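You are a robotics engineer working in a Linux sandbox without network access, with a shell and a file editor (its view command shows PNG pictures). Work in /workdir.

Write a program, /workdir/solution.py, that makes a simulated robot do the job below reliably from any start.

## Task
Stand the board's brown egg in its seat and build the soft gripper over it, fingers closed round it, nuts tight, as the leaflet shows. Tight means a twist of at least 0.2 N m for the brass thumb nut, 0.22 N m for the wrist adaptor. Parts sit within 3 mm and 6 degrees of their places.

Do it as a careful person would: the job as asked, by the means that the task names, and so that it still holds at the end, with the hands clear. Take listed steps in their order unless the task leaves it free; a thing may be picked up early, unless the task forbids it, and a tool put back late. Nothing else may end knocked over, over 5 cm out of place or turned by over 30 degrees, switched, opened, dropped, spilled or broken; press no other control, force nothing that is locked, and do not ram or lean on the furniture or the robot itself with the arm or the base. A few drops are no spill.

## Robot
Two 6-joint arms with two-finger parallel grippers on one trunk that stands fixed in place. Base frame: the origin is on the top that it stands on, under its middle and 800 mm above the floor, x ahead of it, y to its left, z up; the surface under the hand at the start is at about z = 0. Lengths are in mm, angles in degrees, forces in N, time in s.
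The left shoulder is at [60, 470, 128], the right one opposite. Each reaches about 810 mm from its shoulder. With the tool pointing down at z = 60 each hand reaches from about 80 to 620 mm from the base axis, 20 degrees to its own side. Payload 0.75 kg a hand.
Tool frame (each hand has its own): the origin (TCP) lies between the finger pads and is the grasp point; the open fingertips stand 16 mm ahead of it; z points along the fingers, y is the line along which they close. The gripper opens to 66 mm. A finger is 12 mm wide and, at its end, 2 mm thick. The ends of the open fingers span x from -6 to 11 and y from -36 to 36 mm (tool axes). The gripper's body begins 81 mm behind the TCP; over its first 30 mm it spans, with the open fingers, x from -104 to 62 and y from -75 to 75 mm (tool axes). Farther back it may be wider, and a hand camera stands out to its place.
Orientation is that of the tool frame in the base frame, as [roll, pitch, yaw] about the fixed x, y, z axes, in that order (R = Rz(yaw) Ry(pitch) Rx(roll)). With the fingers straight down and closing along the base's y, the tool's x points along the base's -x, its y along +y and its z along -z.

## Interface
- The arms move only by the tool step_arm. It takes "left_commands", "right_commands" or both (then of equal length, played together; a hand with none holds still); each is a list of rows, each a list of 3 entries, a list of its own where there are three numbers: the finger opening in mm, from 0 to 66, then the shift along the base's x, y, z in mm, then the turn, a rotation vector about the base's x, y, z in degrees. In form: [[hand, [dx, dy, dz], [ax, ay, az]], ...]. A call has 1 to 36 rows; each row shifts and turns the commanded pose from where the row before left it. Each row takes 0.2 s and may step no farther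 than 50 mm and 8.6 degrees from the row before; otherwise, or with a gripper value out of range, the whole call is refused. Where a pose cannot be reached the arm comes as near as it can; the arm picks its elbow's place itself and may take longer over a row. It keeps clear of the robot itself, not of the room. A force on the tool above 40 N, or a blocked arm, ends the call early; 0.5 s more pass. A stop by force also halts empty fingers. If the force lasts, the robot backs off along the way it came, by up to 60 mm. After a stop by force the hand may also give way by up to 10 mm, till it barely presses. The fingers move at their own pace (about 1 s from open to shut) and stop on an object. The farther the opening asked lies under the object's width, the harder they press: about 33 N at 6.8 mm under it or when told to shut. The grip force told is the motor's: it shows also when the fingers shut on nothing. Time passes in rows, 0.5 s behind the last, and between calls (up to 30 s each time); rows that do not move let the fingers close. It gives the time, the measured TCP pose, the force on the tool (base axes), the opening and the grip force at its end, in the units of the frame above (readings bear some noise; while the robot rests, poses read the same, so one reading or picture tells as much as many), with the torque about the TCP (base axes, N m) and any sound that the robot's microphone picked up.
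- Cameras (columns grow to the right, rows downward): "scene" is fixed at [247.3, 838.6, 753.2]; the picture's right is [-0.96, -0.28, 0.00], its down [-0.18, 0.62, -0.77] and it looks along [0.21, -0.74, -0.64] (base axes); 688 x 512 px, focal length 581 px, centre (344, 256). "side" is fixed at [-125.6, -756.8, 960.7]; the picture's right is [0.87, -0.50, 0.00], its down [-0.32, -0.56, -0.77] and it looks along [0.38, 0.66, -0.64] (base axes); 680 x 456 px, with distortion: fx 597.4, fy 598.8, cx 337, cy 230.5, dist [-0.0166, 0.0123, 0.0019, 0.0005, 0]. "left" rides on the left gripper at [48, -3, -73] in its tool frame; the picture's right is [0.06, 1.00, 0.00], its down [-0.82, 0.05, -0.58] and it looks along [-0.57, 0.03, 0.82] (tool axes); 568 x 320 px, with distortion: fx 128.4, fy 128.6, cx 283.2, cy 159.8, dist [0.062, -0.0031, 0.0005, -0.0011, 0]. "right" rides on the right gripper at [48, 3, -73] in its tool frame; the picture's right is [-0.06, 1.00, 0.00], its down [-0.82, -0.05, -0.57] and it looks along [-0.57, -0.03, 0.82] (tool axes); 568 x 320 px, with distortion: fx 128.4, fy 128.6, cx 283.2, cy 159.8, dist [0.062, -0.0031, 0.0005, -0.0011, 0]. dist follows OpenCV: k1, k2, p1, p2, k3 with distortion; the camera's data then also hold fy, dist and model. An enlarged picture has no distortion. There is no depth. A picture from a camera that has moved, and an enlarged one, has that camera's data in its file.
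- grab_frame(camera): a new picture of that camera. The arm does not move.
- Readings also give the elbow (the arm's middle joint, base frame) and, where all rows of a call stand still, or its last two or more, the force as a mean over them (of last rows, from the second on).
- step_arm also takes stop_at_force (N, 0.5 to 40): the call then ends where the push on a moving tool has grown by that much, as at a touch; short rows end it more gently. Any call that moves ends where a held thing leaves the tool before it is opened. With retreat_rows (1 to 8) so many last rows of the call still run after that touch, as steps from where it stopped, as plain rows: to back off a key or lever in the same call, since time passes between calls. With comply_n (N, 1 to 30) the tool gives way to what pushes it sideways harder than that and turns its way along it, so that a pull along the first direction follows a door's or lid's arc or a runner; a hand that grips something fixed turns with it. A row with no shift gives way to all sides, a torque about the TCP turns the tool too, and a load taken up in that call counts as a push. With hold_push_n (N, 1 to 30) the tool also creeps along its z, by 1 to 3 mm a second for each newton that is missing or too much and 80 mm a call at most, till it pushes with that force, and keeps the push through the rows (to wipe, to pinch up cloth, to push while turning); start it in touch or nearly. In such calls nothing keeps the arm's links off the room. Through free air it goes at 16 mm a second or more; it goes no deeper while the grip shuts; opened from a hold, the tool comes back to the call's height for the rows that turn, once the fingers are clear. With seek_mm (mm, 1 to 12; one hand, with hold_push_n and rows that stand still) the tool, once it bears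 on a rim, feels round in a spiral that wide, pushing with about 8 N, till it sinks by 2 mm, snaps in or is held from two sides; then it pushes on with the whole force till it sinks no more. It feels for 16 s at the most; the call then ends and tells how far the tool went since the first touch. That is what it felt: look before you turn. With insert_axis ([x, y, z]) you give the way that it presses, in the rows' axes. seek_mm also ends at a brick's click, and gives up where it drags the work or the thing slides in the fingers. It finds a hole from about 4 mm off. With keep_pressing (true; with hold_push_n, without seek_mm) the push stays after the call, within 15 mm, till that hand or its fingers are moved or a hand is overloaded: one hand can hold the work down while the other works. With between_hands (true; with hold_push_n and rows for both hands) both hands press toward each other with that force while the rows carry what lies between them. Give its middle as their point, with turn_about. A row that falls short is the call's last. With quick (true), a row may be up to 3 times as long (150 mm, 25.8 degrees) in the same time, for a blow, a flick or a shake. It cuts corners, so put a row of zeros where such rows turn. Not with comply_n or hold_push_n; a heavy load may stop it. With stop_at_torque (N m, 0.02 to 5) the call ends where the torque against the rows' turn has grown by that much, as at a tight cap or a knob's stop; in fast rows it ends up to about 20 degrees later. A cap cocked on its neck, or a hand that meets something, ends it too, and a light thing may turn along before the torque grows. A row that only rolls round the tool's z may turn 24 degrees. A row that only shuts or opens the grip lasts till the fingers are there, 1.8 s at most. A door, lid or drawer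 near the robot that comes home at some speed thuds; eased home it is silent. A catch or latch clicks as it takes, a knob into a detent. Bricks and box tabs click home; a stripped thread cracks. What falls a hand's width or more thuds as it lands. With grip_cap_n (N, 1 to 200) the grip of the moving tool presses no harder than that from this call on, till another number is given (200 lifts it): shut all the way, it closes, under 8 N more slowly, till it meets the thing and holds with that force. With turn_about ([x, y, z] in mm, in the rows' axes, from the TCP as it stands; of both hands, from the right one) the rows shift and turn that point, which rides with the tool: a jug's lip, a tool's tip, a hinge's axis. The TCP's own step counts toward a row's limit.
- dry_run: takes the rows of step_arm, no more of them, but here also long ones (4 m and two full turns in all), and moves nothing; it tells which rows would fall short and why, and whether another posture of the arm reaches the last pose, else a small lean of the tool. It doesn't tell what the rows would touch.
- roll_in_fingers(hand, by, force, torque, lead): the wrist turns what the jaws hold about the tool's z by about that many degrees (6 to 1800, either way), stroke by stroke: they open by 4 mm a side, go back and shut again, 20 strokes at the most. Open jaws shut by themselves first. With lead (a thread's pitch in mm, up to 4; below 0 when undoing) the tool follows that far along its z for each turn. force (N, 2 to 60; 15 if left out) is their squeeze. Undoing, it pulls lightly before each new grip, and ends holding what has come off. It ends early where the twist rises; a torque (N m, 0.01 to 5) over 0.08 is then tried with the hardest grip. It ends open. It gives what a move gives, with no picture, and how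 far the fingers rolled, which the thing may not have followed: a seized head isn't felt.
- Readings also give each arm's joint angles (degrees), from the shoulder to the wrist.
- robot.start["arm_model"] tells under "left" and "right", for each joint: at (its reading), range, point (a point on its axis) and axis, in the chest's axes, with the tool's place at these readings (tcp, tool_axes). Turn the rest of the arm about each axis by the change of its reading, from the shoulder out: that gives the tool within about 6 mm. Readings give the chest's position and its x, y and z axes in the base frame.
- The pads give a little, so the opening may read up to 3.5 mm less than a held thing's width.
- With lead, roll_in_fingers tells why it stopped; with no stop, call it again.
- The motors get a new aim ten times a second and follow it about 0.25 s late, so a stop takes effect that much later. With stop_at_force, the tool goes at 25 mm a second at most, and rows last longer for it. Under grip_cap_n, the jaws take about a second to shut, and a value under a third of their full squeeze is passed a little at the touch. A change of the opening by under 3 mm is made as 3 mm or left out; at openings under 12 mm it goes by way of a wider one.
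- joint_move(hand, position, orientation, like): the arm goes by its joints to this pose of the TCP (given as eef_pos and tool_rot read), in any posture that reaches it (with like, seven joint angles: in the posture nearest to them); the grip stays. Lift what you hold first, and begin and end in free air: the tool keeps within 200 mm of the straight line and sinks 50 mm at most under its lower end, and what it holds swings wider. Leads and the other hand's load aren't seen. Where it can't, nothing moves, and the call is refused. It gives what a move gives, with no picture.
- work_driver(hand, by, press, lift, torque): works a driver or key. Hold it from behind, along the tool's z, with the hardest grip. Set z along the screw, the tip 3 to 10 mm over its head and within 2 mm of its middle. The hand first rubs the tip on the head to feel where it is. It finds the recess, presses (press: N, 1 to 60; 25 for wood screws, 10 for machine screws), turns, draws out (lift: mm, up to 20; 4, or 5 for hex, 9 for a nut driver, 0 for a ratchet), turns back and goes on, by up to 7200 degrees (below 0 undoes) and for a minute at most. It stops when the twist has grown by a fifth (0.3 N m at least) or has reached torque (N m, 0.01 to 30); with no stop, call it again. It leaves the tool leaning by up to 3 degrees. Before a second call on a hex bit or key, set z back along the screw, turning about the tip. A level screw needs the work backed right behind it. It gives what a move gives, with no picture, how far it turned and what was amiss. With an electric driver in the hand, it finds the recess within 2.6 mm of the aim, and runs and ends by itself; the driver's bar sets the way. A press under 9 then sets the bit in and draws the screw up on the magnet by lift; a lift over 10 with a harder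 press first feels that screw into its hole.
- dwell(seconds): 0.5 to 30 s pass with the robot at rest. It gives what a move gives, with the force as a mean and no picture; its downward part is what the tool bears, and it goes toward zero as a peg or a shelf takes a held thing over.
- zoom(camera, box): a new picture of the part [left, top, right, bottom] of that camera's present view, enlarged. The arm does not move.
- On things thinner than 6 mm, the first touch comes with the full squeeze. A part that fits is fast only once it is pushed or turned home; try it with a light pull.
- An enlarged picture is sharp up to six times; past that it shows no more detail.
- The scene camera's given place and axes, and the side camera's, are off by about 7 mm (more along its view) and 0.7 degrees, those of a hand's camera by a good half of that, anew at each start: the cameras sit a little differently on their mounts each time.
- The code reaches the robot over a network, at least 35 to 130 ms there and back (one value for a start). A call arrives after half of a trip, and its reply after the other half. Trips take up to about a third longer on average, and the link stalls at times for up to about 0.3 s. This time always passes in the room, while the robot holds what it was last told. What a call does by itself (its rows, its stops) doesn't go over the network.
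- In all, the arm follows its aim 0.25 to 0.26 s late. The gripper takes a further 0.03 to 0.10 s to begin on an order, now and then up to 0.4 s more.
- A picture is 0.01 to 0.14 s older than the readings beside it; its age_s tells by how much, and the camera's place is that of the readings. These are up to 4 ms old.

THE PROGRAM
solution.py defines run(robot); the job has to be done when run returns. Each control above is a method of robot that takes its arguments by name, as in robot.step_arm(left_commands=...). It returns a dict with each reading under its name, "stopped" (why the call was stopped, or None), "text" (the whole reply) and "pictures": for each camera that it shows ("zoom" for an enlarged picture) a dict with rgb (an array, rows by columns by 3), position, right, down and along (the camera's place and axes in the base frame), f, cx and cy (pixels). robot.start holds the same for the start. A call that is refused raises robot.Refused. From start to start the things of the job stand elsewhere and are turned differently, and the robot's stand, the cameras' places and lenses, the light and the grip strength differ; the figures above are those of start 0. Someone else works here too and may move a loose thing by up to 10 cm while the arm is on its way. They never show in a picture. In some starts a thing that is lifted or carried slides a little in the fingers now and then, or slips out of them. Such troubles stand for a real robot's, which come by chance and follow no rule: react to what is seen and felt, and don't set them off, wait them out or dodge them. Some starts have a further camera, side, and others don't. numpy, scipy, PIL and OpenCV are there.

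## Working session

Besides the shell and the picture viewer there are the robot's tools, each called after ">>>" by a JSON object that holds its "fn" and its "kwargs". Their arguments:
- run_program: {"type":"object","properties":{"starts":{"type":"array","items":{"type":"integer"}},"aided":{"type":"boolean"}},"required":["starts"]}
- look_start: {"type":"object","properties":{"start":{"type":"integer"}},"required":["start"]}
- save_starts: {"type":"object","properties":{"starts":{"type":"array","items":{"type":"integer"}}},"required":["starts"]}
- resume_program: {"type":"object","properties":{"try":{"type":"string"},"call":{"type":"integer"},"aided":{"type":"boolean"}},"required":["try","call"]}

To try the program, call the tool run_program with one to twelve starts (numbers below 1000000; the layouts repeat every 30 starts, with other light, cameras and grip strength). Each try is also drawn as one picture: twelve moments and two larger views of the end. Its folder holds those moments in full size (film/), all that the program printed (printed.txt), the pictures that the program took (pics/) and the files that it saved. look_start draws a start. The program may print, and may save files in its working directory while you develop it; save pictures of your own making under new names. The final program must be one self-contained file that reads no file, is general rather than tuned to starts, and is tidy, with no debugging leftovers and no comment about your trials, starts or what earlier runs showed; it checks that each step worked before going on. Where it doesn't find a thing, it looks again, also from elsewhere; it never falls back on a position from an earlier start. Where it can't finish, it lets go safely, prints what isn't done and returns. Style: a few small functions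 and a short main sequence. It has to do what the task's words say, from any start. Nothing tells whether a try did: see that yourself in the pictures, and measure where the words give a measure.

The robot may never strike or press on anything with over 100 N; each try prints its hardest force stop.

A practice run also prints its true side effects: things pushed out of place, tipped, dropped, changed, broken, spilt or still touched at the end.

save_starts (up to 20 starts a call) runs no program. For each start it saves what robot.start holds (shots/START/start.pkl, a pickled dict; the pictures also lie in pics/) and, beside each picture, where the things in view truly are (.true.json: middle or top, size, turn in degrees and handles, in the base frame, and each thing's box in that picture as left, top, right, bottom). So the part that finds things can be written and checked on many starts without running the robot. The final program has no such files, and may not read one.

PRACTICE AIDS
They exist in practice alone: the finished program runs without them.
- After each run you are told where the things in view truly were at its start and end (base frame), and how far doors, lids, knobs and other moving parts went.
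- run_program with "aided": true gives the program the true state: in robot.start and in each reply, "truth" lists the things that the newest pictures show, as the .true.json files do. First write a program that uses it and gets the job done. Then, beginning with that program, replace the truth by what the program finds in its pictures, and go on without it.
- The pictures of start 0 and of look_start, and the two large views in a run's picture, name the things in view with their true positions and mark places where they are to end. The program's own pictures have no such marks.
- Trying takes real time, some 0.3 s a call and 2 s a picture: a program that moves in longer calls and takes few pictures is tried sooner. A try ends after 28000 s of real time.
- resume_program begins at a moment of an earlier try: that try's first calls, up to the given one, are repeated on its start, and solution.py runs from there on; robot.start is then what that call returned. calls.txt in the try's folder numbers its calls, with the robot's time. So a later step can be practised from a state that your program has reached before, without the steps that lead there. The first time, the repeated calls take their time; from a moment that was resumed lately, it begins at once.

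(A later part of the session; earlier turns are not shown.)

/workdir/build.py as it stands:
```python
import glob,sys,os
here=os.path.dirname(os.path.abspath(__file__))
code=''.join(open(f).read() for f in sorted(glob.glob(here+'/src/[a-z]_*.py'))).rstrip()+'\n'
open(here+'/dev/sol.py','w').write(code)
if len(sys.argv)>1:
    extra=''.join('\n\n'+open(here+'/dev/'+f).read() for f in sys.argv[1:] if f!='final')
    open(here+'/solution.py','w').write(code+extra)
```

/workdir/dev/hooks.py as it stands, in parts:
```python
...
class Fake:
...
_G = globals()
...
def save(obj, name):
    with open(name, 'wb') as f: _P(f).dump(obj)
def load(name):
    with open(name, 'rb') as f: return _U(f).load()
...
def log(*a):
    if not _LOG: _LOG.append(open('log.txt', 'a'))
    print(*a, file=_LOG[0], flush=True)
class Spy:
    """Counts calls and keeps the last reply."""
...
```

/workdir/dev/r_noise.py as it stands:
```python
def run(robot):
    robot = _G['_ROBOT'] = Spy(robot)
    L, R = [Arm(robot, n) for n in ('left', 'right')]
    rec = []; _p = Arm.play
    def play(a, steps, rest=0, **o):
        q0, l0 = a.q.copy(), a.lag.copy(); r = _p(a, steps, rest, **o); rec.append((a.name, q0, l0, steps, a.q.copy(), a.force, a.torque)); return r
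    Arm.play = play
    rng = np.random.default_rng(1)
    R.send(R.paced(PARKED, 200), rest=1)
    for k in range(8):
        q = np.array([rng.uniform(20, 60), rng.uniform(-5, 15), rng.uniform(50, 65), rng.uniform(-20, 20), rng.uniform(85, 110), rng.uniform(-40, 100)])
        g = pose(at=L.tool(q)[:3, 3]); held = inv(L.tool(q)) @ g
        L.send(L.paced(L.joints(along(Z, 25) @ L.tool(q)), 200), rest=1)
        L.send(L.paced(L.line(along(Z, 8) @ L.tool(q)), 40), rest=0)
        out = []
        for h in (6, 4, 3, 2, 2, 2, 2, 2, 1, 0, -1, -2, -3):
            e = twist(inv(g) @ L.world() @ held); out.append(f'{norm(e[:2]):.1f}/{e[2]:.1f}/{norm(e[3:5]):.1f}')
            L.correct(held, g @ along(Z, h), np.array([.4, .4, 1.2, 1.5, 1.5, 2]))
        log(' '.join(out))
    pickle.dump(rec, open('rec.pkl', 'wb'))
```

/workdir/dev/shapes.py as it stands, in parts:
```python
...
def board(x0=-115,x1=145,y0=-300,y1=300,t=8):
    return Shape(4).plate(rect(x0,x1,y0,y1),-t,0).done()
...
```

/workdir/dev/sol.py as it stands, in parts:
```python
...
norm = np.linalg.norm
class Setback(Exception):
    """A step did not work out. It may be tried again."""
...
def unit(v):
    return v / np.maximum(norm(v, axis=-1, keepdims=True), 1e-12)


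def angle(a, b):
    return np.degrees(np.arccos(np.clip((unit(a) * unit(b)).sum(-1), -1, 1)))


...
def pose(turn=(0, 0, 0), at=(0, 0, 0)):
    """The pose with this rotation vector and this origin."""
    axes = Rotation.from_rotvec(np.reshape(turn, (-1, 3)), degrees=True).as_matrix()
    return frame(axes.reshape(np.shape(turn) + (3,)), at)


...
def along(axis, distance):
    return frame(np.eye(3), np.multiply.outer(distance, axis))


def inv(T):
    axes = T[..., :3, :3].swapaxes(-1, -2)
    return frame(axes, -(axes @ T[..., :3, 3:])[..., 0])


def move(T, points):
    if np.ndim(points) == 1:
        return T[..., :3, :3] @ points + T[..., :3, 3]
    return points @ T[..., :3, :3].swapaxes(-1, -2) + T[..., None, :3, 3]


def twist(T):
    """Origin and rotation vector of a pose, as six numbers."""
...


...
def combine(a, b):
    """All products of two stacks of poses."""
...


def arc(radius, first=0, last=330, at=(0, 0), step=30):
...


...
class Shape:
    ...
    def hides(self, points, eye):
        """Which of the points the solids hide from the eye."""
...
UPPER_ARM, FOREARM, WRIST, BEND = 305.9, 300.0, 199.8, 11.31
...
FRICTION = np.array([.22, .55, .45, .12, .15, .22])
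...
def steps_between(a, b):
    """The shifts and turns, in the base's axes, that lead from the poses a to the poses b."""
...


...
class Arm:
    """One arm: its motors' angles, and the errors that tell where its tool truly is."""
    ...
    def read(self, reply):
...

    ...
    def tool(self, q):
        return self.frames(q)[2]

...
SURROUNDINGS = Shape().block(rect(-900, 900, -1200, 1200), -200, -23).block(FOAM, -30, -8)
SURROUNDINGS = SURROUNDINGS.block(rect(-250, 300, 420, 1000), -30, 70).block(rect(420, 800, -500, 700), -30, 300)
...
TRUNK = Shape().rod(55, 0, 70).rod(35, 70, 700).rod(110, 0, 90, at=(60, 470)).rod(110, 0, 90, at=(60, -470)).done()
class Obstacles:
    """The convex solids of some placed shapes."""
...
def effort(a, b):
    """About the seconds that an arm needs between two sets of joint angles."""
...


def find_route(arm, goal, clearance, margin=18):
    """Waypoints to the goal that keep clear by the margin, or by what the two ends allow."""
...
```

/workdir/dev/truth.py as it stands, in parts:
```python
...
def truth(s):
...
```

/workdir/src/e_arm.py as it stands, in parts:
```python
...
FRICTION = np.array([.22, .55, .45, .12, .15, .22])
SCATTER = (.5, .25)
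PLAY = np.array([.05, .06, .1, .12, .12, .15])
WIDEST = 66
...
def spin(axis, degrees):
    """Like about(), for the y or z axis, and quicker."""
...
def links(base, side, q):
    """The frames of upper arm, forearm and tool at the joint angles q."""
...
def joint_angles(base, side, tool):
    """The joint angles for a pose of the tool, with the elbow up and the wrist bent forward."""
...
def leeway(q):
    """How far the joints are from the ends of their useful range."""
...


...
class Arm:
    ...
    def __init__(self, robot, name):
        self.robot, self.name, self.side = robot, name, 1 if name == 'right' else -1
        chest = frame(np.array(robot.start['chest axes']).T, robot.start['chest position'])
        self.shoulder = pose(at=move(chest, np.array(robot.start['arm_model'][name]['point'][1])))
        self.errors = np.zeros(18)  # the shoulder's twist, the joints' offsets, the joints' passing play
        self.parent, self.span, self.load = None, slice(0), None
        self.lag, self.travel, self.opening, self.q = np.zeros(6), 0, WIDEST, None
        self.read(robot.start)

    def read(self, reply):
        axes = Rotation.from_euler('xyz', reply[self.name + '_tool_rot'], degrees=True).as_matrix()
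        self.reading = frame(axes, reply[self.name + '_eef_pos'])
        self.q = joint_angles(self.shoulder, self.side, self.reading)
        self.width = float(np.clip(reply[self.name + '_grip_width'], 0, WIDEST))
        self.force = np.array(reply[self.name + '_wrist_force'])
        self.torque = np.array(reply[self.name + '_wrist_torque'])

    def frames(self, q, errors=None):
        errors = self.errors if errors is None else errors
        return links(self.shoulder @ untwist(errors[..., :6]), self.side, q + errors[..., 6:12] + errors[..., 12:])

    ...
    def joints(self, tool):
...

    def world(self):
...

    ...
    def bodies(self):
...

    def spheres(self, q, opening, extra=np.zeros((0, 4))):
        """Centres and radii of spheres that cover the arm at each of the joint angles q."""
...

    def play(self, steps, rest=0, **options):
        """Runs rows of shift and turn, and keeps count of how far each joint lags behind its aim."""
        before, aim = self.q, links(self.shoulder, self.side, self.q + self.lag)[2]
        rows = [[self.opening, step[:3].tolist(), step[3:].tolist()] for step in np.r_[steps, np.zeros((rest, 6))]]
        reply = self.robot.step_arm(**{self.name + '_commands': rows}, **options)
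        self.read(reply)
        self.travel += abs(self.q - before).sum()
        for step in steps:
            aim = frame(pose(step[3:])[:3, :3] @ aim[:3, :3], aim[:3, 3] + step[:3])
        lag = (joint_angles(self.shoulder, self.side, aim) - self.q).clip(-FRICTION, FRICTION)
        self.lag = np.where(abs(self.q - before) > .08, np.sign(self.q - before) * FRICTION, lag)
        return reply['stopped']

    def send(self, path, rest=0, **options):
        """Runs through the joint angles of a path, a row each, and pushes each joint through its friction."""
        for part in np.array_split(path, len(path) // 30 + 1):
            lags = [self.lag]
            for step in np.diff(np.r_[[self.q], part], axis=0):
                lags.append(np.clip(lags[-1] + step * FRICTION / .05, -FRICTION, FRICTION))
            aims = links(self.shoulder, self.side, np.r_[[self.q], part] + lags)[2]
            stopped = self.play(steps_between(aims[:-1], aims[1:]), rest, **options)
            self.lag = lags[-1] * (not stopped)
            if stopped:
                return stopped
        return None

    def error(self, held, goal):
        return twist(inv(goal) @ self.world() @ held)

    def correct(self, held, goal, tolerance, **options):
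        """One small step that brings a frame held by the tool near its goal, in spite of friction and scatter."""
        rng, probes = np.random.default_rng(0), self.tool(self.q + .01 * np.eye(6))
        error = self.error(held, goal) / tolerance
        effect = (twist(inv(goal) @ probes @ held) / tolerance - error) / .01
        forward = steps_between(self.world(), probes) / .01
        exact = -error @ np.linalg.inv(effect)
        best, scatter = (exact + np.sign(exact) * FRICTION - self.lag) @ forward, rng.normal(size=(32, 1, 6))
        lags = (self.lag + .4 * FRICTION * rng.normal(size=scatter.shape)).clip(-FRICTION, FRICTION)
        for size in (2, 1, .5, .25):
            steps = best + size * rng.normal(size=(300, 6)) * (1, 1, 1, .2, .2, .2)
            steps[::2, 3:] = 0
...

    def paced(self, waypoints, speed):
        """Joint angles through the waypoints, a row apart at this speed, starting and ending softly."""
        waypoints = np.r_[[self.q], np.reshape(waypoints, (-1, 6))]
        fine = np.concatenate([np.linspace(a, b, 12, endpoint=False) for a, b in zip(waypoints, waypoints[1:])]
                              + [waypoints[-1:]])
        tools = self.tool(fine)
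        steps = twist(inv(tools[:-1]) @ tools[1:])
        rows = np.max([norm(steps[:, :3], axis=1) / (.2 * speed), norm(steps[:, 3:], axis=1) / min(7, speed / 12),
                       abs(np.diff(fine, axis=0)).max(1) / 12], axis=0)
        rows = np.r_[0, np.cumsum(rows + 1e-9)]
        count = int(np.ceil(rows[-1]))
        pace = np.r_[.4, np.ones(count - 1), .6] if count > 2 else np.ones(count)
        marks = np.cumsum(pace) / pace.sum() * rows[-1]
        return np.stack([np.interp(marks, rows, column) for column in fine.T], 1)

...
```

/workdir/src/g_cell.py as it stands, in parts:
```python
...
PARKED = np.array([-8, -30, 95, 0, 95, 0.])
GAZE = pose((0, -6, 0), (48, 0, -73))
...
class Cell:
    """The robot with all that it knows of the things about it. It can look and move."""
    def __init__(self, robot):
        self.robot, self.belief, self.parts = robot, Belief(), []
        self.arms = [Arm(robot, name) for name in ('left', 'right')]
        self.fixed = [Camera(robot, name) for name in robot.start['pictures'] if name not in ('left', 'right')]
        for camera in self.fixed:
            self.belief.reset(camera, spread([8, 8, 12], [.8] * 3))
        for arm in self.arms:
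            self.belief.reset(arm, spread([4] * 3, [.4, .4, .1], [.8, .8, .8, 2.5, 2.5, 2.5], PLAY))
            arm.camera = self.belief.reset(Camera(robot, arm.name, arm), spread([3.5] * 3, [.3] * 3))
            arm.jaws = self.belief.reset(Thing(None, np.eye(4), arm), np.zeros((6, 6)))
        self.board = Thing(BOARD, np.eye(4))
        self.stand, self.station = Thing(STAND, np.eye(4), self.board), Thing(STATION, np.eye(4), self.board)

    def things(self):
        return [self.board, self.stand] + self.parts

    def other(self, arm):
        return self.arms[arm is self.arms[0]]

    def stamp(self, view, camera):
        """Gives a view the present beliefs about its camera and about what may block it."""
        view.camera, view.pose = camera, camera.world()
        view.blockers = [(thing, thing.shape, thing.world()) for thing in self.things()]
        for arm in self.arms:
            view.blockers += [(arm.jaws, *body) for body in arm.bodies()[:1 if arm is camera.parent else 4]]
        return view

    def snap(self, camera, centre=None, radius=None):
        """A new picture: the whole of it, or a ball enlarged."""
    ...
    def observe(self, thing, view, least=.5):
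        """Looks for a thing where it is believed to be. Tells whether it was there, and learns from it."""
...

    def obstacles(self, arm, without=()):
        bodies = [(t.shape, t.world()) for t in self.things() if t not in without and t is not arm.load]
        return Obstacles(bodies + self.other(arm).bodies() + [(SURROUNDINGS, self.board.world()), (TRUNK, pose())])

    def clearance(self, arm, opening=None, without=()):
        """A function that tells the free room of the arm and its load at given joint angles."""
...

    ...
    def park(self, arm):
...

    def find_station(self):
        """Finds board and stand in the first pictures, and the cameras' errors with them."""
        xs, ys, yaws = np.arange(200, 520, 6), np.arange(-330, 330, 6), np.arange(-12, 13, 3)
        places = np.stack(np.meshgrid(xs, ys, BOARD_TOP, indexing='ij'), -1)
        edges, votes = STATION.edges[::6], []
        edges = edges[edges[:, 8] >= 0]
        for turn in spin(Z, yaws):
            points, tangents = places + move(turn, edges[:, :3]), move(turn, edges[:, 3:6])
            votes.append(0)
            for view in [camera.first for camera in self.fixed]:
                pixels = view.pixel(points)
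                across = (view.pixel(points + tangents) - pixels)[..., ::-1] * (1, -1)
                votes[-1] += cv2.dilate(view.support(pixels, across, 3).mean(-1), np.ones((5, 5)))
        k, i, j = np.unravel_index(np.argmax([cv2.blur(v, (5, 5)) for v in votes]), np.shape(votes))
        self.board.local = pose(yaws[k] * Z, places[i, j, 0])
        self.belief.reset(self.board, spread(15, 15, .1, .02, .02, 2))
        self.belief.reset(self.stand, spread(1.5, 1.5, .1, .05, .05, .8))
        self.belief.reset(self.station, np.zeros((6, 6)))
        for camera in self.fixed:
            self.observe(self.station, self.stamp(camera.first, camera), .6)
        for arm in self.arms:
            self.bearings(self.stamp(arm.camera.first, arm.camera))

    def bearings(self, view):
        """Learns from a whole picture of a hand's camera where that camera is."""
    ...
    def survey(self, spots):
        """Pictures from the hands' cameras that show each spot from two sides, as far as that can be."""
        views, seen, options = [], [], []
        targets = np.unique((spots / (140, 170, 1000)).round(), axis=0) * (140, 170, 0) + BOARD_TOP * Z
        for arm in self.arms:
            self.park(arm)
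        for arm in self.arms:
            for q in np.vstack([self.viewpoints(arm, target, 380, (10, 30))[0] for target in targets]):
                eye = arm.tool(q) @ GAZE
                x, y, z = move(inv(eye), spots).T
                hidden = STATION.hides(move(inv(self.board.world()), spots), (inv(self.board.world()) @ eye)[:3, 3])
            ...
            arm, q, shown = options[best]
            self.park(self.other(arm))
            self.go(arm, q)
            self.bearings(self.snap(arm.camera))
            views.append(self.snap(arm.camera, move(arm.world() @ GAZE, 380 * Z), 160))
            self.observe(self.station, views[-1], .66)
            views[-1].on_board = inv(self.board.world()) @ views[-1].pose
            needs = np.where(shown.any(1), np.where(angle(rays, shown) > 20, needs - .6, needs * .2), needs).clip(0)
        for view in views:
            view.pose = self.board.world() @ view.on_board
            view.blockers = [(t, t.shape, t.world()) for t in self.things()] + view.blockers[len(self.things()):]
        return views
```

```bash
cd /workdir; cat runs/019_start0/log.txt runs/019_start0/printed.txt; cd dev; cat > t13.py <<'E'
from sol import *
exec(open('hooks.py').read())
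np.set_printoptions(precision=2,floatmode='fixed',sign=' ')
rec=pickle.load(open('../runs/019_start0/rec.pkl','rb'))
a=Arm(Fake(pickle.load(open('../shots/0/start.pkl','rb'))),'left')
for n,q0,l0,st,q1,F,M in rec[3:42]:
    if len(st)>1: print('--'); continue
    fw=steps_between(a.tool(q0),a.tool(q0+.01*np.eye(6)))/.01
    w=lambda q:a.tool(q)@along(Z,-WRIST)
    J=steps_between(w(q1),w(q1+.01*np.eye(6)))/.01; J[:,:3]*=np.degrees(1)/1000
    tau=J@np.r_[F,M]
    print(st[0].round(1),'lag',l0[[0,1,2,4]],'push',(st[0]@np.linalg.inv(fw))[[0,1,2,4]],'moved',(q1-q0)[[0,1,2,4]],'felt',(-tau/[.8,2,1.4,.5,.5,.3])[[0,1,2,4]])
E
python3 t13.py
```

```text
2.4/7.3/0.2 0.9/6.6/0.1 0.7/4.1/0.5 0.3/2.3/0.1 0.3/2.1/0.1 1.4/2.4/0.2 0.6/-0.5/0.4 1.4/4.1/0.3 0.9/2.5/0.1 1.2/3.3/0.1 2.2/2.1/0.4 1.1/-2.3/0.5 2.7/-4.7/0.4
   send 17 left 6 rows from [40.6 13.9 52.8 17.8 92.6 19.1] to [ 53.1   6.9  47.6 -19.6 110.4  33. ] miss [ 0.4  1.5 -4.2 -1.   1.9 -1.8] F [-0.4  2.2 -5.8] None 
1.0/6.6/0.5 0.5/6.7/0.6 1.0/5.0/0.8 1.2/2.9/0.8 0.6/1.0/0.9 0.6/0.8/0.9 0.3/0.6/0.9 0.1/-0.1/1.0 0.5/2.2/0.6 0.8/3.1/0.5 0.5/-0.8/0.6 0.3/-1.0/0.7 0.3/-0.9/0.7
1.5/6.6/0.4 1.8/6.7/0.1 0.6/3.8/0.3 0.4/3.4/0.6 0.4/3.6/0.6 0.4/4.0/0.4 0.4/4.1/0.4 0.4/4.1/0.4 0.4/4.2/0.4 0.7/-3.4/0.3 1.5/-0.7/0.1 1.5/-0.1/0.3 1.2/-0.2/0.2
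   send 47 left 14 rows from [33.4 10.5 55.3 -2.1 87.5 16.8] to [ 28.1   3.7  51.2  -9.  103.6  96.3] miss [ 0.6  1.5 -3.2 -2.   2.3 -0.3] F [ 5.4 -2.5  4.2] None 
1.2/6.4/0.3 0.8/6.1/0.4 1.1/6.0/0.5 2.8/3.8/0.5 1.3/3.1/0.7 0.8/3.1/0.8 0.9/3.3/0.7 1.6/5.6/0.8 1.9/2.1/0.5 0.7/0.8/0.9 0.2/0.8/1.1 0.4/0.9/1.0 0.5/-4.1/0.8
2.6/6.4/0.1 1.0/3.8/0.3 1.1/3.8/0.3 0.3/3.8/0.3 0.5/1.6/0.1 0.5/1.6/0.1 0.5/1.6/0.1 0.6/1.6/0.1 0.6/1.7/0.2 0.7/1.8/0.2 0.8/2.0/0.3 1.1/-0.0/0.2 0.3/-1.0/0.2
2.7/7.7/0.3 0.6/6.0/0.4 0.3/3.8/0.4 0.3/3.8/0.4 0.2/3.8/0.4 0.2/3.9/0.4 0.3/3.9/0.4 0.3/4.0/0.4 0.4/4.1/0.4 0.6/3.9/0.4 0.8/-1.1/0.4 0.5/-0.8/0.4 0.5/-1.0/0.4
1.1/10.6/0.3 1.0/7.0/0.3 0.9/4.8/0.4 1.2/2.2/0.3 0.3/2.9/0.5 0.3/2.8/0.5 0.4/2.6/0.4 0.2/2.8/0.6 0.2/2.7/0.6 0.2/2.6/0.5 0.1/2.7/0.6 1.8/-4.9/0.3 0.8/-4.0/0.6
0.5/10.9/0.2 0.1/5.4/0.3 0.1/4.9/0.3 0.1/4.9/0.3 0.6/3.5/0.3 0.1/2.0/0.3 0.6/1.8/0.3 0.3/2.0/0.3 0.2/1.5/0.3 0.3/0.7/0.3 0.4/0.6/0.3 0.5/0.5/0.3 1.2/-1.0/0.3
[ 0.60 -4.40 -7.60  0.20  1.40 -0.10] lag [ 0.22 -0.55  0.45 -0.15] push [ 0.08  1.01 -0.04  0.11] moved [ 0.11 -0.05  0.24 -0.09] felt [ 0.06  0.24  0.34  0.13]
[-2.30  2.00  5.10 -1.00 -1.50 -0.60] lag [ 0.22  0.52  0.45 -0.15] push [-0.00 -1.70  1.85 -1.60] moved [ 0.00 -0.34  1.19 -1.08] felt [-0.06 -0.67  0.07  0.03]
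[ 2.20 -0.10 -6.40  1.10  0.80  0.90] lag [ 0.22 -0.55  0.45 -0.15] push [ 0.10  0.72 -0.11  0.43] moved [ 0.13  0.05  0.09  0.22] felt [ 0.13 -0.09  0.51 -0.13]
[-0.00 -0.00 -0.00  0.00  0.00  0.00] lag [ 0.22  0.12  0.45  0.15] push [ 0.01 -0.01  0.01 -0.01] moved [ 0.01 -0.04  0.11 -0.06] felt [-0.09 -0.38  0.45 -0.07]
[ 0.30 -0.20  5.80 -0.60 -0.40  0.60] lag [ 0.22  0.16  0.45  0.15] push [ 0.01 -0.10 -0.86  0.03] moved [ 0.19 -0.04  0.08 -0.56] felt [ 0.30 -0.78  0.18 -0.14]
[ 0.90  4.00 -4.80  0.70  0.70 -0.80] lag [ 0.22  0.09 -0.45 -0.15] push [-0.63  0.08  0.63  0.65] moved [-0.21  0.00  0.47  0.39] felt [ 0.41 -0.72  0.27  0.18]
[ 0.20 -2.80  6.00 -0.50 -0.40  0.90] lag [-0.22  0.17  0.45  0.15] push [ 0.41  0.36 -1.61  0.22] moved [-0.03 -0.00 -0.92  0.54] felt [-0.00  0.07 -0.59 -0.02]
[-0.70 -0.00 -2.70  0.00  0.00  0.00] lag [ 0.21  0.54 -0.45  0.15] push [ 0.07 -0.47  1.26 -0.77] moved [ 0.03  0.02  0.37 -0.67] felt [-0.08 -0.61  0.50 -0.20]
[-2.30  1.20  1.80  0.00  0.10 -0.00] lag [ 0.22  0.06  0.45 -0.15] push [ 0.07 -0.36  0.14  0.28] moved [-0.04 -0.36  0.38 -0.09] felt [ 0.31 -0.98  0.27 -0.07]
[  2.40  -3.60 -11.30   0.90   0.90  -0.90] lag [ 0.22 -0.55  0.45 -0.15] push [ 0.04  1.21  0.27  0.04] moved [-0.01 -0.03  0.23  0.30] felt [ 0.26  0.65  0.72 -0.21]
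[ 3.00 -1.70 -4.00  0.00  0.00  0.00] lag [ 0.22  0.55  0.45  0.15] push [-0.09  0.42  0.21 -0.57] moved [ 0.07  0.48  0.16 -0.48] felt [-0.16  0.64  0.62 -0.19]
[-3.60  3.40  8.10 -0.90 -1.50 -0.10] lag [ 0.06  0.55  0.45 -0.15] push [ 0.07 -1.90  1.47 -1.14] moved [ 0.11  0.06  0.38 -0.55] felt [ 0.54 -0.60  0.50 -0.20]
[-1.30  2.40  5.80  0.00  0.00  0.00] lag [ 0.22 -0.55  0.45 -0.15] push [-0.14 -0.03 -1.17  1.18] moved [-0.06 -0.52  0.38  0.26] felt [ 0.43 -0.72 -0.21  0.16]
--
--
[ 1.20 -1.20 -1.60  0.00  0.00  0.00] lag [-0.22 -0.55  0.45 -0.15] push [-0.04  0.17  0.13 -0.30] moved [-0.08 -0.02  0.02 -0.22] felt [-0.20 -0.27  0.52 -0.18]
[ 2.30 -1.70 -6.40  0.60  1.40 -1.00] lag [-0.18 -0.36  0.45 -0.15] push [-0.70  0.78 -0.04  0.22] moved [-0.89  0.08 -0.09  0.24] felt [-0.06  0.15  0.09  0.04]
[-2.90 -1.00 -2.30  0.00  0.00  0.00] lag [-0.22  0.55 -0.45  0.15] push [ 0.49 -0.53  1.19 -0.50] moved [-0.04 -0.06  0.49 -0.17] felt [ 0.26  0.11  0.47 -0.20]
[ 0.10 -1.60 -1.10  0.00  0.00  0.00] lag [ 0.22  0.09  0.45 -0.15] push [ 0.16  0.15  0.04 -0.14] moved [ 0.04 -0.01  0.40 -0.25] felt [ 0.14 -0.01  0.45 -0.13]
[-0.80  0.00  0.80  0.00  0.00  0.00] lag [ 0.22  0.25  0.45 -0.15] push [ 0.11 -0.01 -0.16  0.19] moved [ 0.00 -0.03  0.08 -0.05] felt [ 0.66 -0.02  0.43 -0.24]
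[-0.30 -0.10  0.00  0.00  0.00  0.00] lag [ 0.22  0.26  0.22  0.09] push [ 0.05 -0.01  0.01  0.02] moved [ 0.15  0.05 -0.02  0.01] felt [-0.17  0.11  0.61  0.05]
[ 0.10  0.10 -0.00  0.00  0.00  0.00] lag [ 0.22  0.20  0.24  0.10] push [-0.02 -0.02  0.03 -0.02] moved [-0.03 -0.03  0.16 -0.03] felt [ 0.40 -0.01  0.59 -0.20]
[-0.90  1.90 10.70 -1.30 -1.30  0.00] lag [ 0.22  0.20  0.45  0.11] push [ 0.07 -0.65 -1.13 -0.04] moved [ 0.14 -0.03 -0.34  0.15] felt [ 0.15 -0.44 -0.72 -0.22]
[ 1.20 -0.80 -1.60  0.00  0.00  0.00] lag [ 0.22 -0.40 -0.45  0.15] push [-0.08  0.11  0.21 -0.32] moved [-0.02  0.04 -0.17 -0.24] felt [-0.09 -0.48 -0.81 -0.21]
[-1.50  1.20 -7.00  0.90  0.80  0.60] lag [ 0.16 -0.34 -0.45 -0.15] push [ 0.13 -0.16  1.52  0.06] moved [ 0.09  0.02  0.72 -0.05] felt [ 0.26 -0.55  0.48 -0.13]
[ 0.70  0.50  0.90  0.00  0.00  0.00] lag [ 0.22 -0.52  0.45 -0.04] push [-0.14  0.13 -0.36  0.19] moved [ 0.01 -0.05  0.08  0.11] felt [ 0.06 -0.49 -0.23  0.11]
[ 1.70 -2.10 -1.50  0.00  0.00  0.00] lag [ 0.07 -0.35  0.45  0.15] push [-0.01  0.41 -0.21 -0.20] moved [ 0.01 -0.00 -0.02  0.02] felt [ 0.51  0.12 -0.26 -0.07]
[-0.90  1.10 -0.50  0.00  0.00  0.00] lag [ 0.05  0.07  0.26 -0.07] push [ 0.01 -0.38  0.60 -0.21] moved [-0.02  0.03 -0.06 -0.12] felt [ 0.03 -0.28  0.46 -0.22]
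--
--
[ 0.70 -2.20 -1.60  0.00  0.00  0.00] lag [ 0.22 -0.55  0.45 -0.15] push [ 0.21  0.25 -0.02 -0.23] moved [-0.05 -0.01  0.06 -0.27] felt [ 0.28 -0.37  0.39 -0.25]
[-1.70 -1.30 -0.90  0.00  0.00  0.00] lag [ 0.22 -0.29  0.37 -0.15] push [ 0.30 -0.30  0.62 -0.32] moved [ 0.29 -0.09  0.70 -0.49] felt [ 0.31 -0.83  0.34 -0.22]
[ 0.10  0.80  1.90  0.00  0.00  0.00] lag [ 0.22 -0.55  0.45 -0.15] push [-0.10  0.14 -0.62  0.47] moved [ 0.02 -0.00 -0.02  0.33] felt [ 0.08 -0.81 -0.50  0.22]
[ 1.50 -0.50 -2.00  0.00  0.00  0.00] lag [ 0.10 -0.41 -0.15  0.15] push [-0.07  0.14  0.22 -0.36] moved [ 0.01  0.04 -0.10  0.06] felt [ 0.03 -0.28 -0.40 -0.12]
[-0.00  0.00 -0.10  0.00  0.00  0.00] lag [ 0.02 -0.31 -0.45 -0.15] push [ 0.00 -0.03  0.06 -0.04] moved [ 0.01 -0.05  0.05 -0.23] felt [ 0.45 -0.43 -0.09 -0.21]
[-0.00  0.10  0.00  0.00  0.00  0.00] lag [ 0.02 -0.29 -0.44 -0.15] push [-0.01 -0.01  0.01  0.00] moved [ 0.00  0.01 -0.04  0.03] felt [ 0.32 -0.47 -0.12 -0.20]
[-0.00 -0.00  0.00  0.00  0.00  0.00] lag [ 0.01 -0.30 -0.39 -0.15] push [ 0.01  0.00 -0.01  0.00] moved [ 0.00  0.00  0.00  0.00] felt [ 0.28 -0.41 -0.11 -0.24]
[ 0.00 -0.00  0.00  0.00  0.00  0.00] lag [ 0.02 -0.30 -0.40 -0.15] push [ 0.01  0.01 -0.02  0.01] moved [ 0.01 -0.01 -0.01  0.02] felt [ 0.36 -0.44 -0.14 -0.13]
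[-1.50  1.00 -5.80  0.10 -0.00  0.00] lag [ 0.01 -0.28 -0.41 -0.15] push [ 0.03 -1.17  2.91 -1.72] moved [ 0.03 -1.11  3.22 -2.20] felt [ 0.47 -0.75  0.43 -0.24]
```

```bash
cd /workdir/dev; cat > t14.py <<'E'
from sol import *
exec(open('hooks.py').read())
np.set_printoptions(precision=2,floatmode='fixed',sign=' ')
a=Arm(Fake(pickle.load(open('../shots/0/start.pkl','rb'))),'left')
F=FRICTION; tol=np.array([.4,.4,1.2,1.5,1.5,2])
def sig(s): 
    n=norm(s.reshape(s.shape[:-1]+(2,3)),axis=-1); return np.stack([np.minimum(.8*n[...,0],.35+.12*n[...,0]),np.minimum(.8*n[...,1],.27)],-1).repeat(3,-1)
def P(g,cap):
    def f(e,lag,fw):
        s=-g*e[:3]; return np.r_[s*min(1,cap/norm(s)),0,0,0]
    return f
def K(frac,cap,g=1):
    def f(e,lag,fw):
        bk=np.linalg.inv(fw); dq=-np.r_[e[:3],0,0,0]@bk
        push=(g*dq+frac*(np.clip(dq/.15,-1,1)*F-lag)*np.clip(abs(dq)/.15,0,1))[:3]
        s=np.linalg.solve(bk[:3,:3].T,push); return np.r_[s*min(1,cap/norm(s)),0,0,0]
    return f
R=np.random.default_rng(5); N1=R.normal(size=(24,1,6)); N2=R.normal(size=(24,1,6)); C=R.normal(size=(4,150,6))
def M(leak,cap,rot):
    def f(e,lag,fw):
        bk=np.linalg.inv(fw); best=np.r_[-e[:3],0,0,0]; lags=(lag+.3*F*N2).clip(-F,F)
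        for size,c in zip((1.5,.7,.3),C):
            s=best+size*c*(1,1,1,.2*rot,.2*rot,.2*rot); s[::2,3:]=0; s*=np.minimum(1,cap/norm(s[:,:3],axis=1))[:,None]
            push=(s+sig(s)*N1)@bk; aims=lags+push; mv=aims-aims.clip(-F,F)
            m=norm((e+((1-leak)*mv+leak*push)@fw)/tol,axis=2); best=s[np.sqrt(.7+m**2).mean(0).argmin()]
        return best
    return f
def test(name,f):
    rng=np.random.default_rng(1); n=[];lat=[];ov=[]
    for t in range(120):
        q=np.array([rng.uniform(20,60),rng.uniform(-5,35),rng.uniform(50,75),rng.uniform(-20,20),rng.uniform(75,105),0])
        fw=steps_between(a.tool(q),a.tool(q+.01*np.eye(6)))/.01; bk=np.linalg.inv(fw)
        lag=np.sign(np.r_[0,0,-1,0,0,0]@bk+.01*rng.normal(size=6))*F; e=np.r_[rng.normal(0,1.2,2),4+rng.normal(0,1.5),rng.normal(0,.3,3)]
        def act(goal):
            nonlocal lag,e
            s=f(e-np.r_[0,0,goal,0,0,0],(lag+F*rng.normal(size=6)*[.5,.3,.3,.5,.4,.4]).clip(-F,F),fw)
            aim=lag+(s+sig(s)*rng.normal(size=6))@bk; lag=aim.clip(-F,F); e=e+(aim-lag)@fw
        k=0;lo=9
        while k<20 and (norm(e[:2])>.45 or abs(e[2])>1): act(0); k+=1; lo=min(lo,e[2])
        n.append(k); ov.append(lo); k=0
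        while e[2]>-2.5 and k<12: act(e[2]-1.5); k+=1
        lat.append((norm(e[:2]),k))
    lat=np.array(lat); print(f'{name:18s} steps',np.percentile(n,[50,80,95]),'overshoot',np.percentile(ov,[5,50]),'lat',np.percentile(lat[:,0],[50,80,95]),lat[:,1].mean().round(1))
for g,c in((1,2.5),(1.5,2.5)): test(f'P{g} {c}',P(g,c))
for fr,c in((.3,2.5),(.6,2.5),(.6,4)): test(f'K{fr} {c}',K(fr,c))
for l,c,r in((0,3,0),(.2,3,0),(.4,3,0),(.2,3,1),(.2,2,0)): test(f'M{l} {c} {r}',M(l,c,r))
E
time python3 t14.py
```

```text
P1 2.5             steps [ 19.50  20.00  20.00] overshoot [-5.60 -2.05] lat [ 0.81  1.46  2.56] 2.7
P1.5 2.5           steps [ 20.00  20.00  20.00] overshoot [-6.31 -3.81] lat [ 0.98  1.73  2.66] 1.8
K0.3 2.5           steps [  8.50  20.00  20.00] overshoot [-4.62 -1.36] lat [ 0.59  1.08  1.58] 2.2
K0.6 2.5           steps [  7.00  17.00  20.00] overshoot [-3.07 -1.06] lat [ 0.60  1.28  1.79] 2.6
K0.6 4             steps [  7.50  15.00  20.00] overshoot [-3.93 -1.66] lat [ 0.65  1.17  1.80] 2.3
M0 3 0             steps [  5.00  11.20  20.00] overshoot [-3.19 -0.38] lat [ 0.28  0.50  0.75] 7.2
M0.2 3 0           steps [  5.00   8.00  12.05] overshoot [-2.08 -0.23] lat [ 0.34  0.62  0.85] 4.9
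M0.4 3 0           steps [  6.00  13.20  20.00] overshoot [-2.81 -0.36] lat [ 0.39  0.73  1.06] 3.9
M0.2 3 1           steps [  4.50   7.00  11.05] overshoot [-2.15 -0.32] lat [ 0.37  0.69  1.08] 4.9
M0.2 2 0           steps [  6.00   9.00  15.05] overshoot [-2.01 -0.06] lat [ 0.29  0.53  0.80] 5.2
real	0m9.127s
user	0m8.249s
sys	0m1.064s
```

```bash
cd /workdir; python3 - <<'E'
s=open('src/e_arm.py').read()
a=s.index('    def play(self'); b=s.index('    def paced(')
s=s[:a]+'''    def play(self, steps, rest=0, **options):
        """Runs rows of shift and turn. Tells why they were stopped, if they were."""
        rows = [[self.opening, step[:3].tolist(), step[3:].tolist()] for step in np.r_[steps, np.zeros((rest, 6))]]
        reply = self.robot.step_arm(**{self.name + '_commands': rows}, **options)
        self.read(reply)
        return reply['stopped']

    def send(self, path, rest=0, **options):
        """Runs through the joint angles of a path, a row each, and pushes each joint through its friction."""
        for part in np.array_split(path, len(path) // 30 + 1):
            lags = [self.lag]
            for step in np.diff(np.r_[[self.q], part], axis=0):
                lags.append(np.clip(lags[-1] + step * FRICTION / .15, -FRICTION, FRICTION))
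            aims = links(self.shoulder, self.side, np.r_[[self.q], part] + lags)[2]
            stopped = self.play(steps_between(aims[:-1], aims[1:]), rest, **options)
            if stopped:
                return stopped
        return None

    def error(self, held, goal):
        return twist(inv(goal) @ self.world() @ held)

    def correct(self, held, goal, tolerance, **options):
        """One small step that brings a frame held by the tool near its goal, in spite of friction and scatter."""
        rng, probes = np.random.default_rng(0), self.tool(self.q + .01 * np.eye(6))
        error = self.error(held, goal) / tolerance
        effect = (twist(inv(goal) @ probes @ held) / tolerance - error) / .01
        forward = steps_between(self.world(), probes) / .01
        best, scatter = -error @ np.linalg.solve(effect, forward), rng.normal(size=(32, 1, 6))
        longest = max(3, norm(best[:3]))
        lags = (self.lag + .3 * FRICTION * rng.normal(size=scatter.shape)).clip(-FRICTION, FRICTION)
        for size in (1.5, .7, .3):
            steps = best + size * rng.normal(size=(200, 6)) * (1, 1, 1, .2, .2, .2)
            steps[::2, 3:] = 0
            steps *= np.minimum(1, longest / norm(steps[:, :3], axis=1))[:, None]
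            sizes = norm(steps.reshape(-1, 2, 3), axis=2)
            sizes = np.minimum(.8 * sizes, (.35, .27) + sizes * (.12, 0)).repeat(3, 1)
            pushes = (steps + sizes * scatter) @ np.linalg.inv(forward)
            moves = pushes + .8 * (lags - (lags + pushes).clip(-FRICTION, FRICTION))
            best = steps[np.hypot(.8, norm(error + moves @ effect, axis=2)).mean(0).argmin()]
        return self.play(best[None], **options)

'''+s[b:]
s=s.replace("SCATTER = (.5, .25)\n","STIFFNESS = np.array([.8, 2, 1.4, .5, .5, .3])\n")
s=s.replace("self.lag, self.travel, self.opening, self.q = np.zeros(6), 0, WIDEST, None","self.travel, self.opening, self.q = 0, WIDEST, np.zeros(6)")
s=s.replace('''        self.q = joint_angles(self.shoulder, self.side, self.reading)
''','''        before, self.q = self.q, joint_angles(self.shoulder, self.side, self.reading)
        self.travel += abs(self.q - before).sum()
''')
s=s.replace('''        self.torque = np.array(reply[self.name + '_wrist_torque'])
''','''        self.torque = np.array(reply[self.name + '_wrist_torque'])
        wrists = self.tool(self.q + .01 * np.eye(7, 6, -1)) @ along(Z, -WRIST)
        torques = steps_between(wrists[0], wrists[1:]) / .01 @ np.r_[np.degrees(self.force) / 1000, self.torque]
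        self.lag = np.clip(-torques / STIFFNESS + .3 * np.tanh((self.q - before) / .3) * FRICTION, -FRICTION, FRICTION)
''')
open('src/e_arm.py','w').write(s)
s=open('dev/r_noise.py').read()
s=s.replace("(6, 4, 3, 2, 2, 2, 2, 2, 1, 0, -1, -2, -3)","(5, 3, 2, 2, 2, 2, 2, 2, 1, 0, -1, -2, -3)")
open('dev/r_noise.py','w').write(s)
E
python3 build.py hooks.py r_noise.py
```

```text
(no output)
```

>>> {"fn": "run_program", "kwargs": {"starts": [0]}}

```text
start 0: the program ran to its end; ended at 111 s after 121 calls; force stops 0; side effects: none; picture: runs/020_start0/film.png
truly, at the start (base frame, mm): egg seat middle [219.0, 205.0, 18.0], turned 95.0 degrees; test egg middle [342.0, 362.0, 51.0], turned 94.0 degrees; gripper palm middle [490.0, 352.0, 52.0], turned -42.0 degrees; bellows finger middle [457.0, -44.0, 109.0], turned 0.0 degrees; seal ring middle [518.0, -156.0, 21.0], turned 102.0 degrees; bellows finger middle [457.0, -100.0, 109.0], turned 0.0 degrees; seal ring middle [413.0, -22.0, 28.0], turned 82.0 degrees; bellows finger middle [457.0, -156.0, 109.0], turned 0.0 degrees; seal ring middle [282.0, 184.0, 28.0], turned -9.0 degrees; air manifold middle [280.0, -65.0, 29.0], turned -90.0 degrees; brass thumb nut middle [347.0, 276.0, 30.0], turned -73.0 degrees; brass thumb nut middle [295.0, 284.0, 30.0], turned -174.0 degrees; brass thumb nut middle [263.0, 66.0, 30.0], turned -74.0 degrees; wrist adaptor middle [302.0, -194.0, 45.0], turned -32.0 degrees; inlet coupling middle [195.0, 256.0, 7.0], turned 111.0 degrees; trial stand middle [376.0, 100.0, 110.0], turned -90.0 degrees
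truly, at the end (base frame, mm): egg seat middle [219.0, 205.0, 18.0], turned 95.0 degrees; test egg middle [342.0, 362.0, 51.0], turned 94.0 degrees; gripper palm middle [490.0, 352.0, 52.0], turned -42.0 degrees; bellows finger middle [457.0, -44.0, 109.0], turned 0.0 degrees; seal ring middle [518.0, -156.0, 21.0], turned 102.0 degrees; bellows finger middle [457.0, -100.0, 109.0], turned 0.0 degrees; seal ring middle [413.0, -22.0, 28.0], turned 82.0 degrees; bellows finger middle [457.0, -156.0, 109.0], turned 0.0 degrees; seal ring middle [282.0, 184.0, 28.0], turned -9.0 degrees; air manifold middle [280.0, -65.0, 29.0], turned -90.0 degrees; brass thumb nut middle [347.0, 276.0, 30.0], turned -73.0 degrees; brass thumb nut middle [295.0, 284.0, 30.0], turned -174.0 degrees; brass thumb nut middle [263.0, 66.0, 30.0], turned -74.0 degrees; wrist adaptor middle [302.0, -194.0, 45.0], turned -32.0 degrees; inlet coupling middle [195.0, 256.0, 7.0], turned 111.0 degrees; left soft finger tip middle [305.0, -654.0, 108.0], turned to -0.0 degrees (shut 0.0, open 40.0)
truly, parts that move: left soft finger lower link turns from 0 (shut) to 40 (open) degrees: -0.1 at the start, -0.1 to -0.1 on the way, -0.1 at the end; left soft finger tip turns from 0 (shut) to 40 (open) degrees: -0 at the start, -0 to -0 on the way, -0 at the end
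```

```bash
cd /workdir; cat runs/020_start0/log.txt runs/020_start0/printed.txt
```

```text
3.0/6.2/0.1 1.4/5.8/0.2 0.6/6.0/0.4 1.4/-0.6/0.2 1.6/-0.2/0.4 1.6/0.8/0.3 0.7/3.7/0.5 0.9/3.8/0.5 1.2/2.0/0.5 0.6/-0.0/0.3 0.5/-0.0/0.4 0.4/-0.0/0.4 0.5/0.1/0.4
   send 17 left 6 rows from [40.6 13.8 53.8 17.7 91.7 18.8] to [ 53.1   6.9  47.6 -19.6 110.4  33. ] miss [ 0.3  1.5 -3.6 -0.4  2.  -1.5] F [ 0.4  0.7 -5.6] None 
2.2/7.8/0.3 0.7/5.0/0.3 0.8/4.7/0.4 1.6/3.9/0.3 0.9/1.6/0.4 0.9/1.5/0.4 0.3/1.4/0.5 0.1/1.4/0.5 1.0/1.2/0.5 0.8/1.5/0.5 1.0/2.0/0.6 1.2/-0.9/0.5 0.2/-1.9/0.5
0.9/7.1/0.2 0.7/5.6/0.3 0.8/3.6/0.2 1.1/1.6/0.3 2.1/1.0/0.4 0.7/1.0/0.4 0.3/1.4/0.4 0.3/1.5/0.5 0.3/2.6/0.5 1.2/3.3/0.7 1.4/-3.0/0.4 0.8/-3.3/0.3 0.3/-3.5/0.5
   send 47 left 14 rows from [33.  10.7 55.2 -1.4 88.2 16.2] to [ 28.1   3.7  51.2  -9.  103.6  96.3] miss [ 0.8  1.8 -3.1 -1.8  2.6 -0.3] F [-0.6 -0.5 -5.1] None 
0.8/9.2/0.3 0.6/6.1/0.4 0.5/4.9/0.4 0.9/1.6/0.4 0.8/1.5/0.4 1.2/1.6/0.4 1.3/1.6/0.4 1.3/1.7/0.4 2.4/1.7/0.4 1.0/1.4/0.6 0.4/1.7/0.6 0.6/-1.5/0.6 0.3/-1.5/0.6
2.5/6.4/0.3 1.0/6.4/0.6 1.0/3.5/0.6 1.2/2.2/0.5 1.6/2.1/0.6 1.5/2.2/0.6 1.9/2.2/0.6 0.5/2.4/0.6 0.3/2.7/0.8 0.5/2.8/0.9 1.1/-2.5/0.6 0.2/-2.8/0.3 0.5/-2.7/0.2
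1.7/7.7/0.3 1.9/5.4/0.2 0.2/2.9/0.5 0.1/2.9/0.5 0.1/2.9/0.5 0.1/2.8/0.5 0.1/2.9/0.5 0.2/2.9/0.5 0.4/2.8/0.5 0.4/3.1/0.7 0.7/-0.5/0.5 0.7/-0.5/0.5 0.8/-0.4/0.5
1.0/10.5/0.0 0.8/7.4/0.1 1.2/3.7/0.1 0.7/1.4/0.2 0.9/1.5/0.1 0.8/1.7/0.4 0.2/1.8/0.3 0.3/1.9/0.3 0.2/2.3/0.3 0.2/2.4/0.4 1.7/-1.0/0.3 0.3/-2.6/0.1 0.4/-2.6/0.2
2.9/10.2/0.4 1.9/5.5/0.8 1.1/5.0/0.6 0.3/3.0/0.6 0.1/2.9/0.5 0.1/2.8/0.5 0.2/2.2/0.6 0.3/2.1/0.7 0.3/2.1/0.7 0.6/2.0/0.5 0.4/-0.2/0.8 0.3/-0.2/0.8 0.7/-0.7/0.8
```

```bash
cd /workdir; python3 - <<'E'
s=open('src/g_cell.py').read()
a=s.index('    def obstacles(self'); b=s.index('    def find_station(')
s=s[:a]+'''    def clearance(self, arm, opening=None, without=(), bodies=()):
        """A function that tells the free room of the arm and its load at given joint angles."""
        placed = [(t.shape, t.world()) for t in self.things() if t not in without and t is not arm.load]
        obstacles = Obstacles([*placed, *bodies, (SURROUNDINGS, self.board.world()), (TRUNK, pose())])
        load = np.zeros((0, 4))
        if arm.load is not None:
            load = np.pad(move(arm.load.local, arm.load.shape.points), ((0, 0), (0, 1)))
        return lambda q: obstacles.clearance(*arm.spheres(q, arm.width if opening is None else opening, load))

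    def go(self, arm, goal, speed=200):
        """Takes the arm round all obstacles to these joint angles, with the other arm out of the way."""
        if goal is not PARKED:
            self.go(self.other(arm), PARKED)
        for _ in range(3):
            if norm(arm.error(pose(), arm.tool(goal)) / np.repeat((16, 4), 3)) < 1:
                return
            route = find_route(arm, goal, self.clearance(arm, bodies=self.other(arm).bodies()))
            if arm.send(arm.paced(route, speed), rest=1):
                break
        raise Setback(f'the {arm.name} arm did not get through')

    def delay(self, arm, q):
        """About the seconds that it takes to get there."""
        return effort(arm.q, q) + effort(self.other(arm).q, PARKED)

    def viewpoints(self, arm, target, distance, tilts):
        """Free joint angles from which the hand's camera sees a point."""
        looks = combine(spin(Z, np.arange(0, 360, 30)), spin(Y, 180. - np.array(tilts)))
        looks = combine(looks, spin(Z, np.arange(0, 360, 45)))
        q = arm.joints(pose(at=target) @ looks @ along(Z, -distance) @ inv(GAZE))
        q = q[leeway(q) > 2]
        return q[self.clearance(arm)(q) > 15]

    def hidden(self, points, eye, without=()):
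        """Which of the points the things hide from an eye."""
        return np.any([t.shape.hides(move(inv(t.world()), points), move(inv(t.world()), eye))
                       for t in self.things() if t not in without], 0)

    def look(self, arm, centre, radius):
        """An enlarged picture from a hand's camera, whose place a whole picture has shown."""
        self.bearings(self.snap(arm.camera))
        return self.snap(arm.camera, centre, radius)

    def examine(self, centre, radius, earlier=(), without=(), arms=None):
        """A close picture of a ball, from another side than the earlier ones."""
        options, probes = [], centre + min(radius / 2, 8) * np.c_[arc(1, step=60), np.full(7, .5)]
        for arm in arms or self.arms:
            for q in self.viewpoints(arm, centre, 150 + 1.2 * radius, (10, 28, 45)):
                eye = (arm.tool(q) @ GAZE)[:3, 3]
                apart = min([50] + [angle(eye - centre, view.pose[:3, 3] - centre) for view in earlier])
                options.append((self.delay(arm, q) - apart / 6 - min(leeway(q), 15) / 8, arm, q, eye))
        options = sorted(options, key=lambda option: option[0])
        if not options:
            raise Setback('no camera gets near enough')
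        costs = []
        for cost, _, _, eye in options:
            if cost > min(costs, default=np.inf):
                break
            costs.append(cost + 25 * self.hidden(probes, eye, without).mean())
        _, arm, q, _ = options[np.argmin(costs)]
        self.go(arm, q)
        return self.look(arm, centre, radius)

'''+s[b:]
a=s.index('        for arm in self.arms:\n            self.park(arm)'); b=s.index('        for view in views:\n            view.pose = self.board')
s=s[:a]+'''        for arm in self.arms:
            for q in np.vstack([self.viewpoints(arm, target, 380, (10, 30)) for target in targets]):
                eye = arm.tool(q) @ GAZE
                x, y, z = move(inv(eye), spots).T
                shown = (abs(x) < .3 * z) & (abs(y) < .7 * z) & (z < 480)
                shown[shown] = ~self.hidden(spots[shown], eye[:3, 3], self.parts)
                options.append((arm, q, shown[:, None] * unit(eye[:3, 3] - spots)))
        rays, needs = np.array([option[2] for option in options]), np.ones((len(options), len(spots)))
        while len(views) < 12:
            gains = (needs * rays.any(2)).sum(1)
            best = np.argmax(gains / [6 + self.delay(arm, q) for arm, q, _ in options])
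            if gains[best] < .015 * len(spots):
                break
            arm, q, shown = options[best]
            self.go(arm, q)
            views.append(self.look(arm, move(arm.tool(q) @ GAZE, 380 * Z), 150))
            self.observe(self.station, views[-1], .66)
            views[-1].on_board = inv(self.board.world()) @ views[-1].pose
            needs = np.where(shown.any(1), np.where(angle(rays, shown) > 20, needs - .6, needs * .2), needs).clip(0)
'''+s[b:]
s=s.replace("views, seen, options = [], [], []","views, options = [], []")
open('src/g_cell.py','w').write(s)
E
cat > dev/r_survey.py <<'E'
sys.path.insert(0, '/workdir/dev')
from truth import truth
def run(robot):
    robot = _G['_ROBOT'] = Spy(robot)
    s = int(os.getcwd().split('start')[-1])
    c = Cell(robot); c.find_station()
    spots = np.stack(np.meshgrid(np.arange(-290, 220, 30), np.arange(-360, 340, 30), 5), -1).reshape(-1, 3)
    for a in c.arms: c.go(a, PARKED)
    views = c.survey(move(c.board.world(), spots))
    log(len(views), 'cpu', _time.process_time(), robot.time, [a.errors for a in c.arms], twist(c.board.world()))
    save((c, views), 'survey.pkl')
    o, th = truth(s); R = {'egg seat': 23, 'test egg': 29, 'gripper palm': 85, 'seal ring': 10, 'air manifold': 52, 'brass thumb nut': 15, 'wrist adaptor': 30, 'inlet coupling': 15}
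    th = sorted([t for t in th if t['name'] in R], key=lambda t: t['centre'][1]); out = []
    for t in th:
        p = move(c.board.world(), np.array(t['centre']) - o - 23 * Z); vs = []
        try:
            for k in range(2): vs.append(c.examine(p, R[t['name']] + 20, vs)); vs[-1].on_board = inv(c.board.world()) @ vs[-1].pose
        except Setback as e: log(t['name'], e)
        out.append((t, vs))
    log('cpu', _time.process_time(), robot.time)
    save((c, out), 'close.pkl')
E
python3 build.py hooks.py r_survey.py
```

```text
(no output)
```

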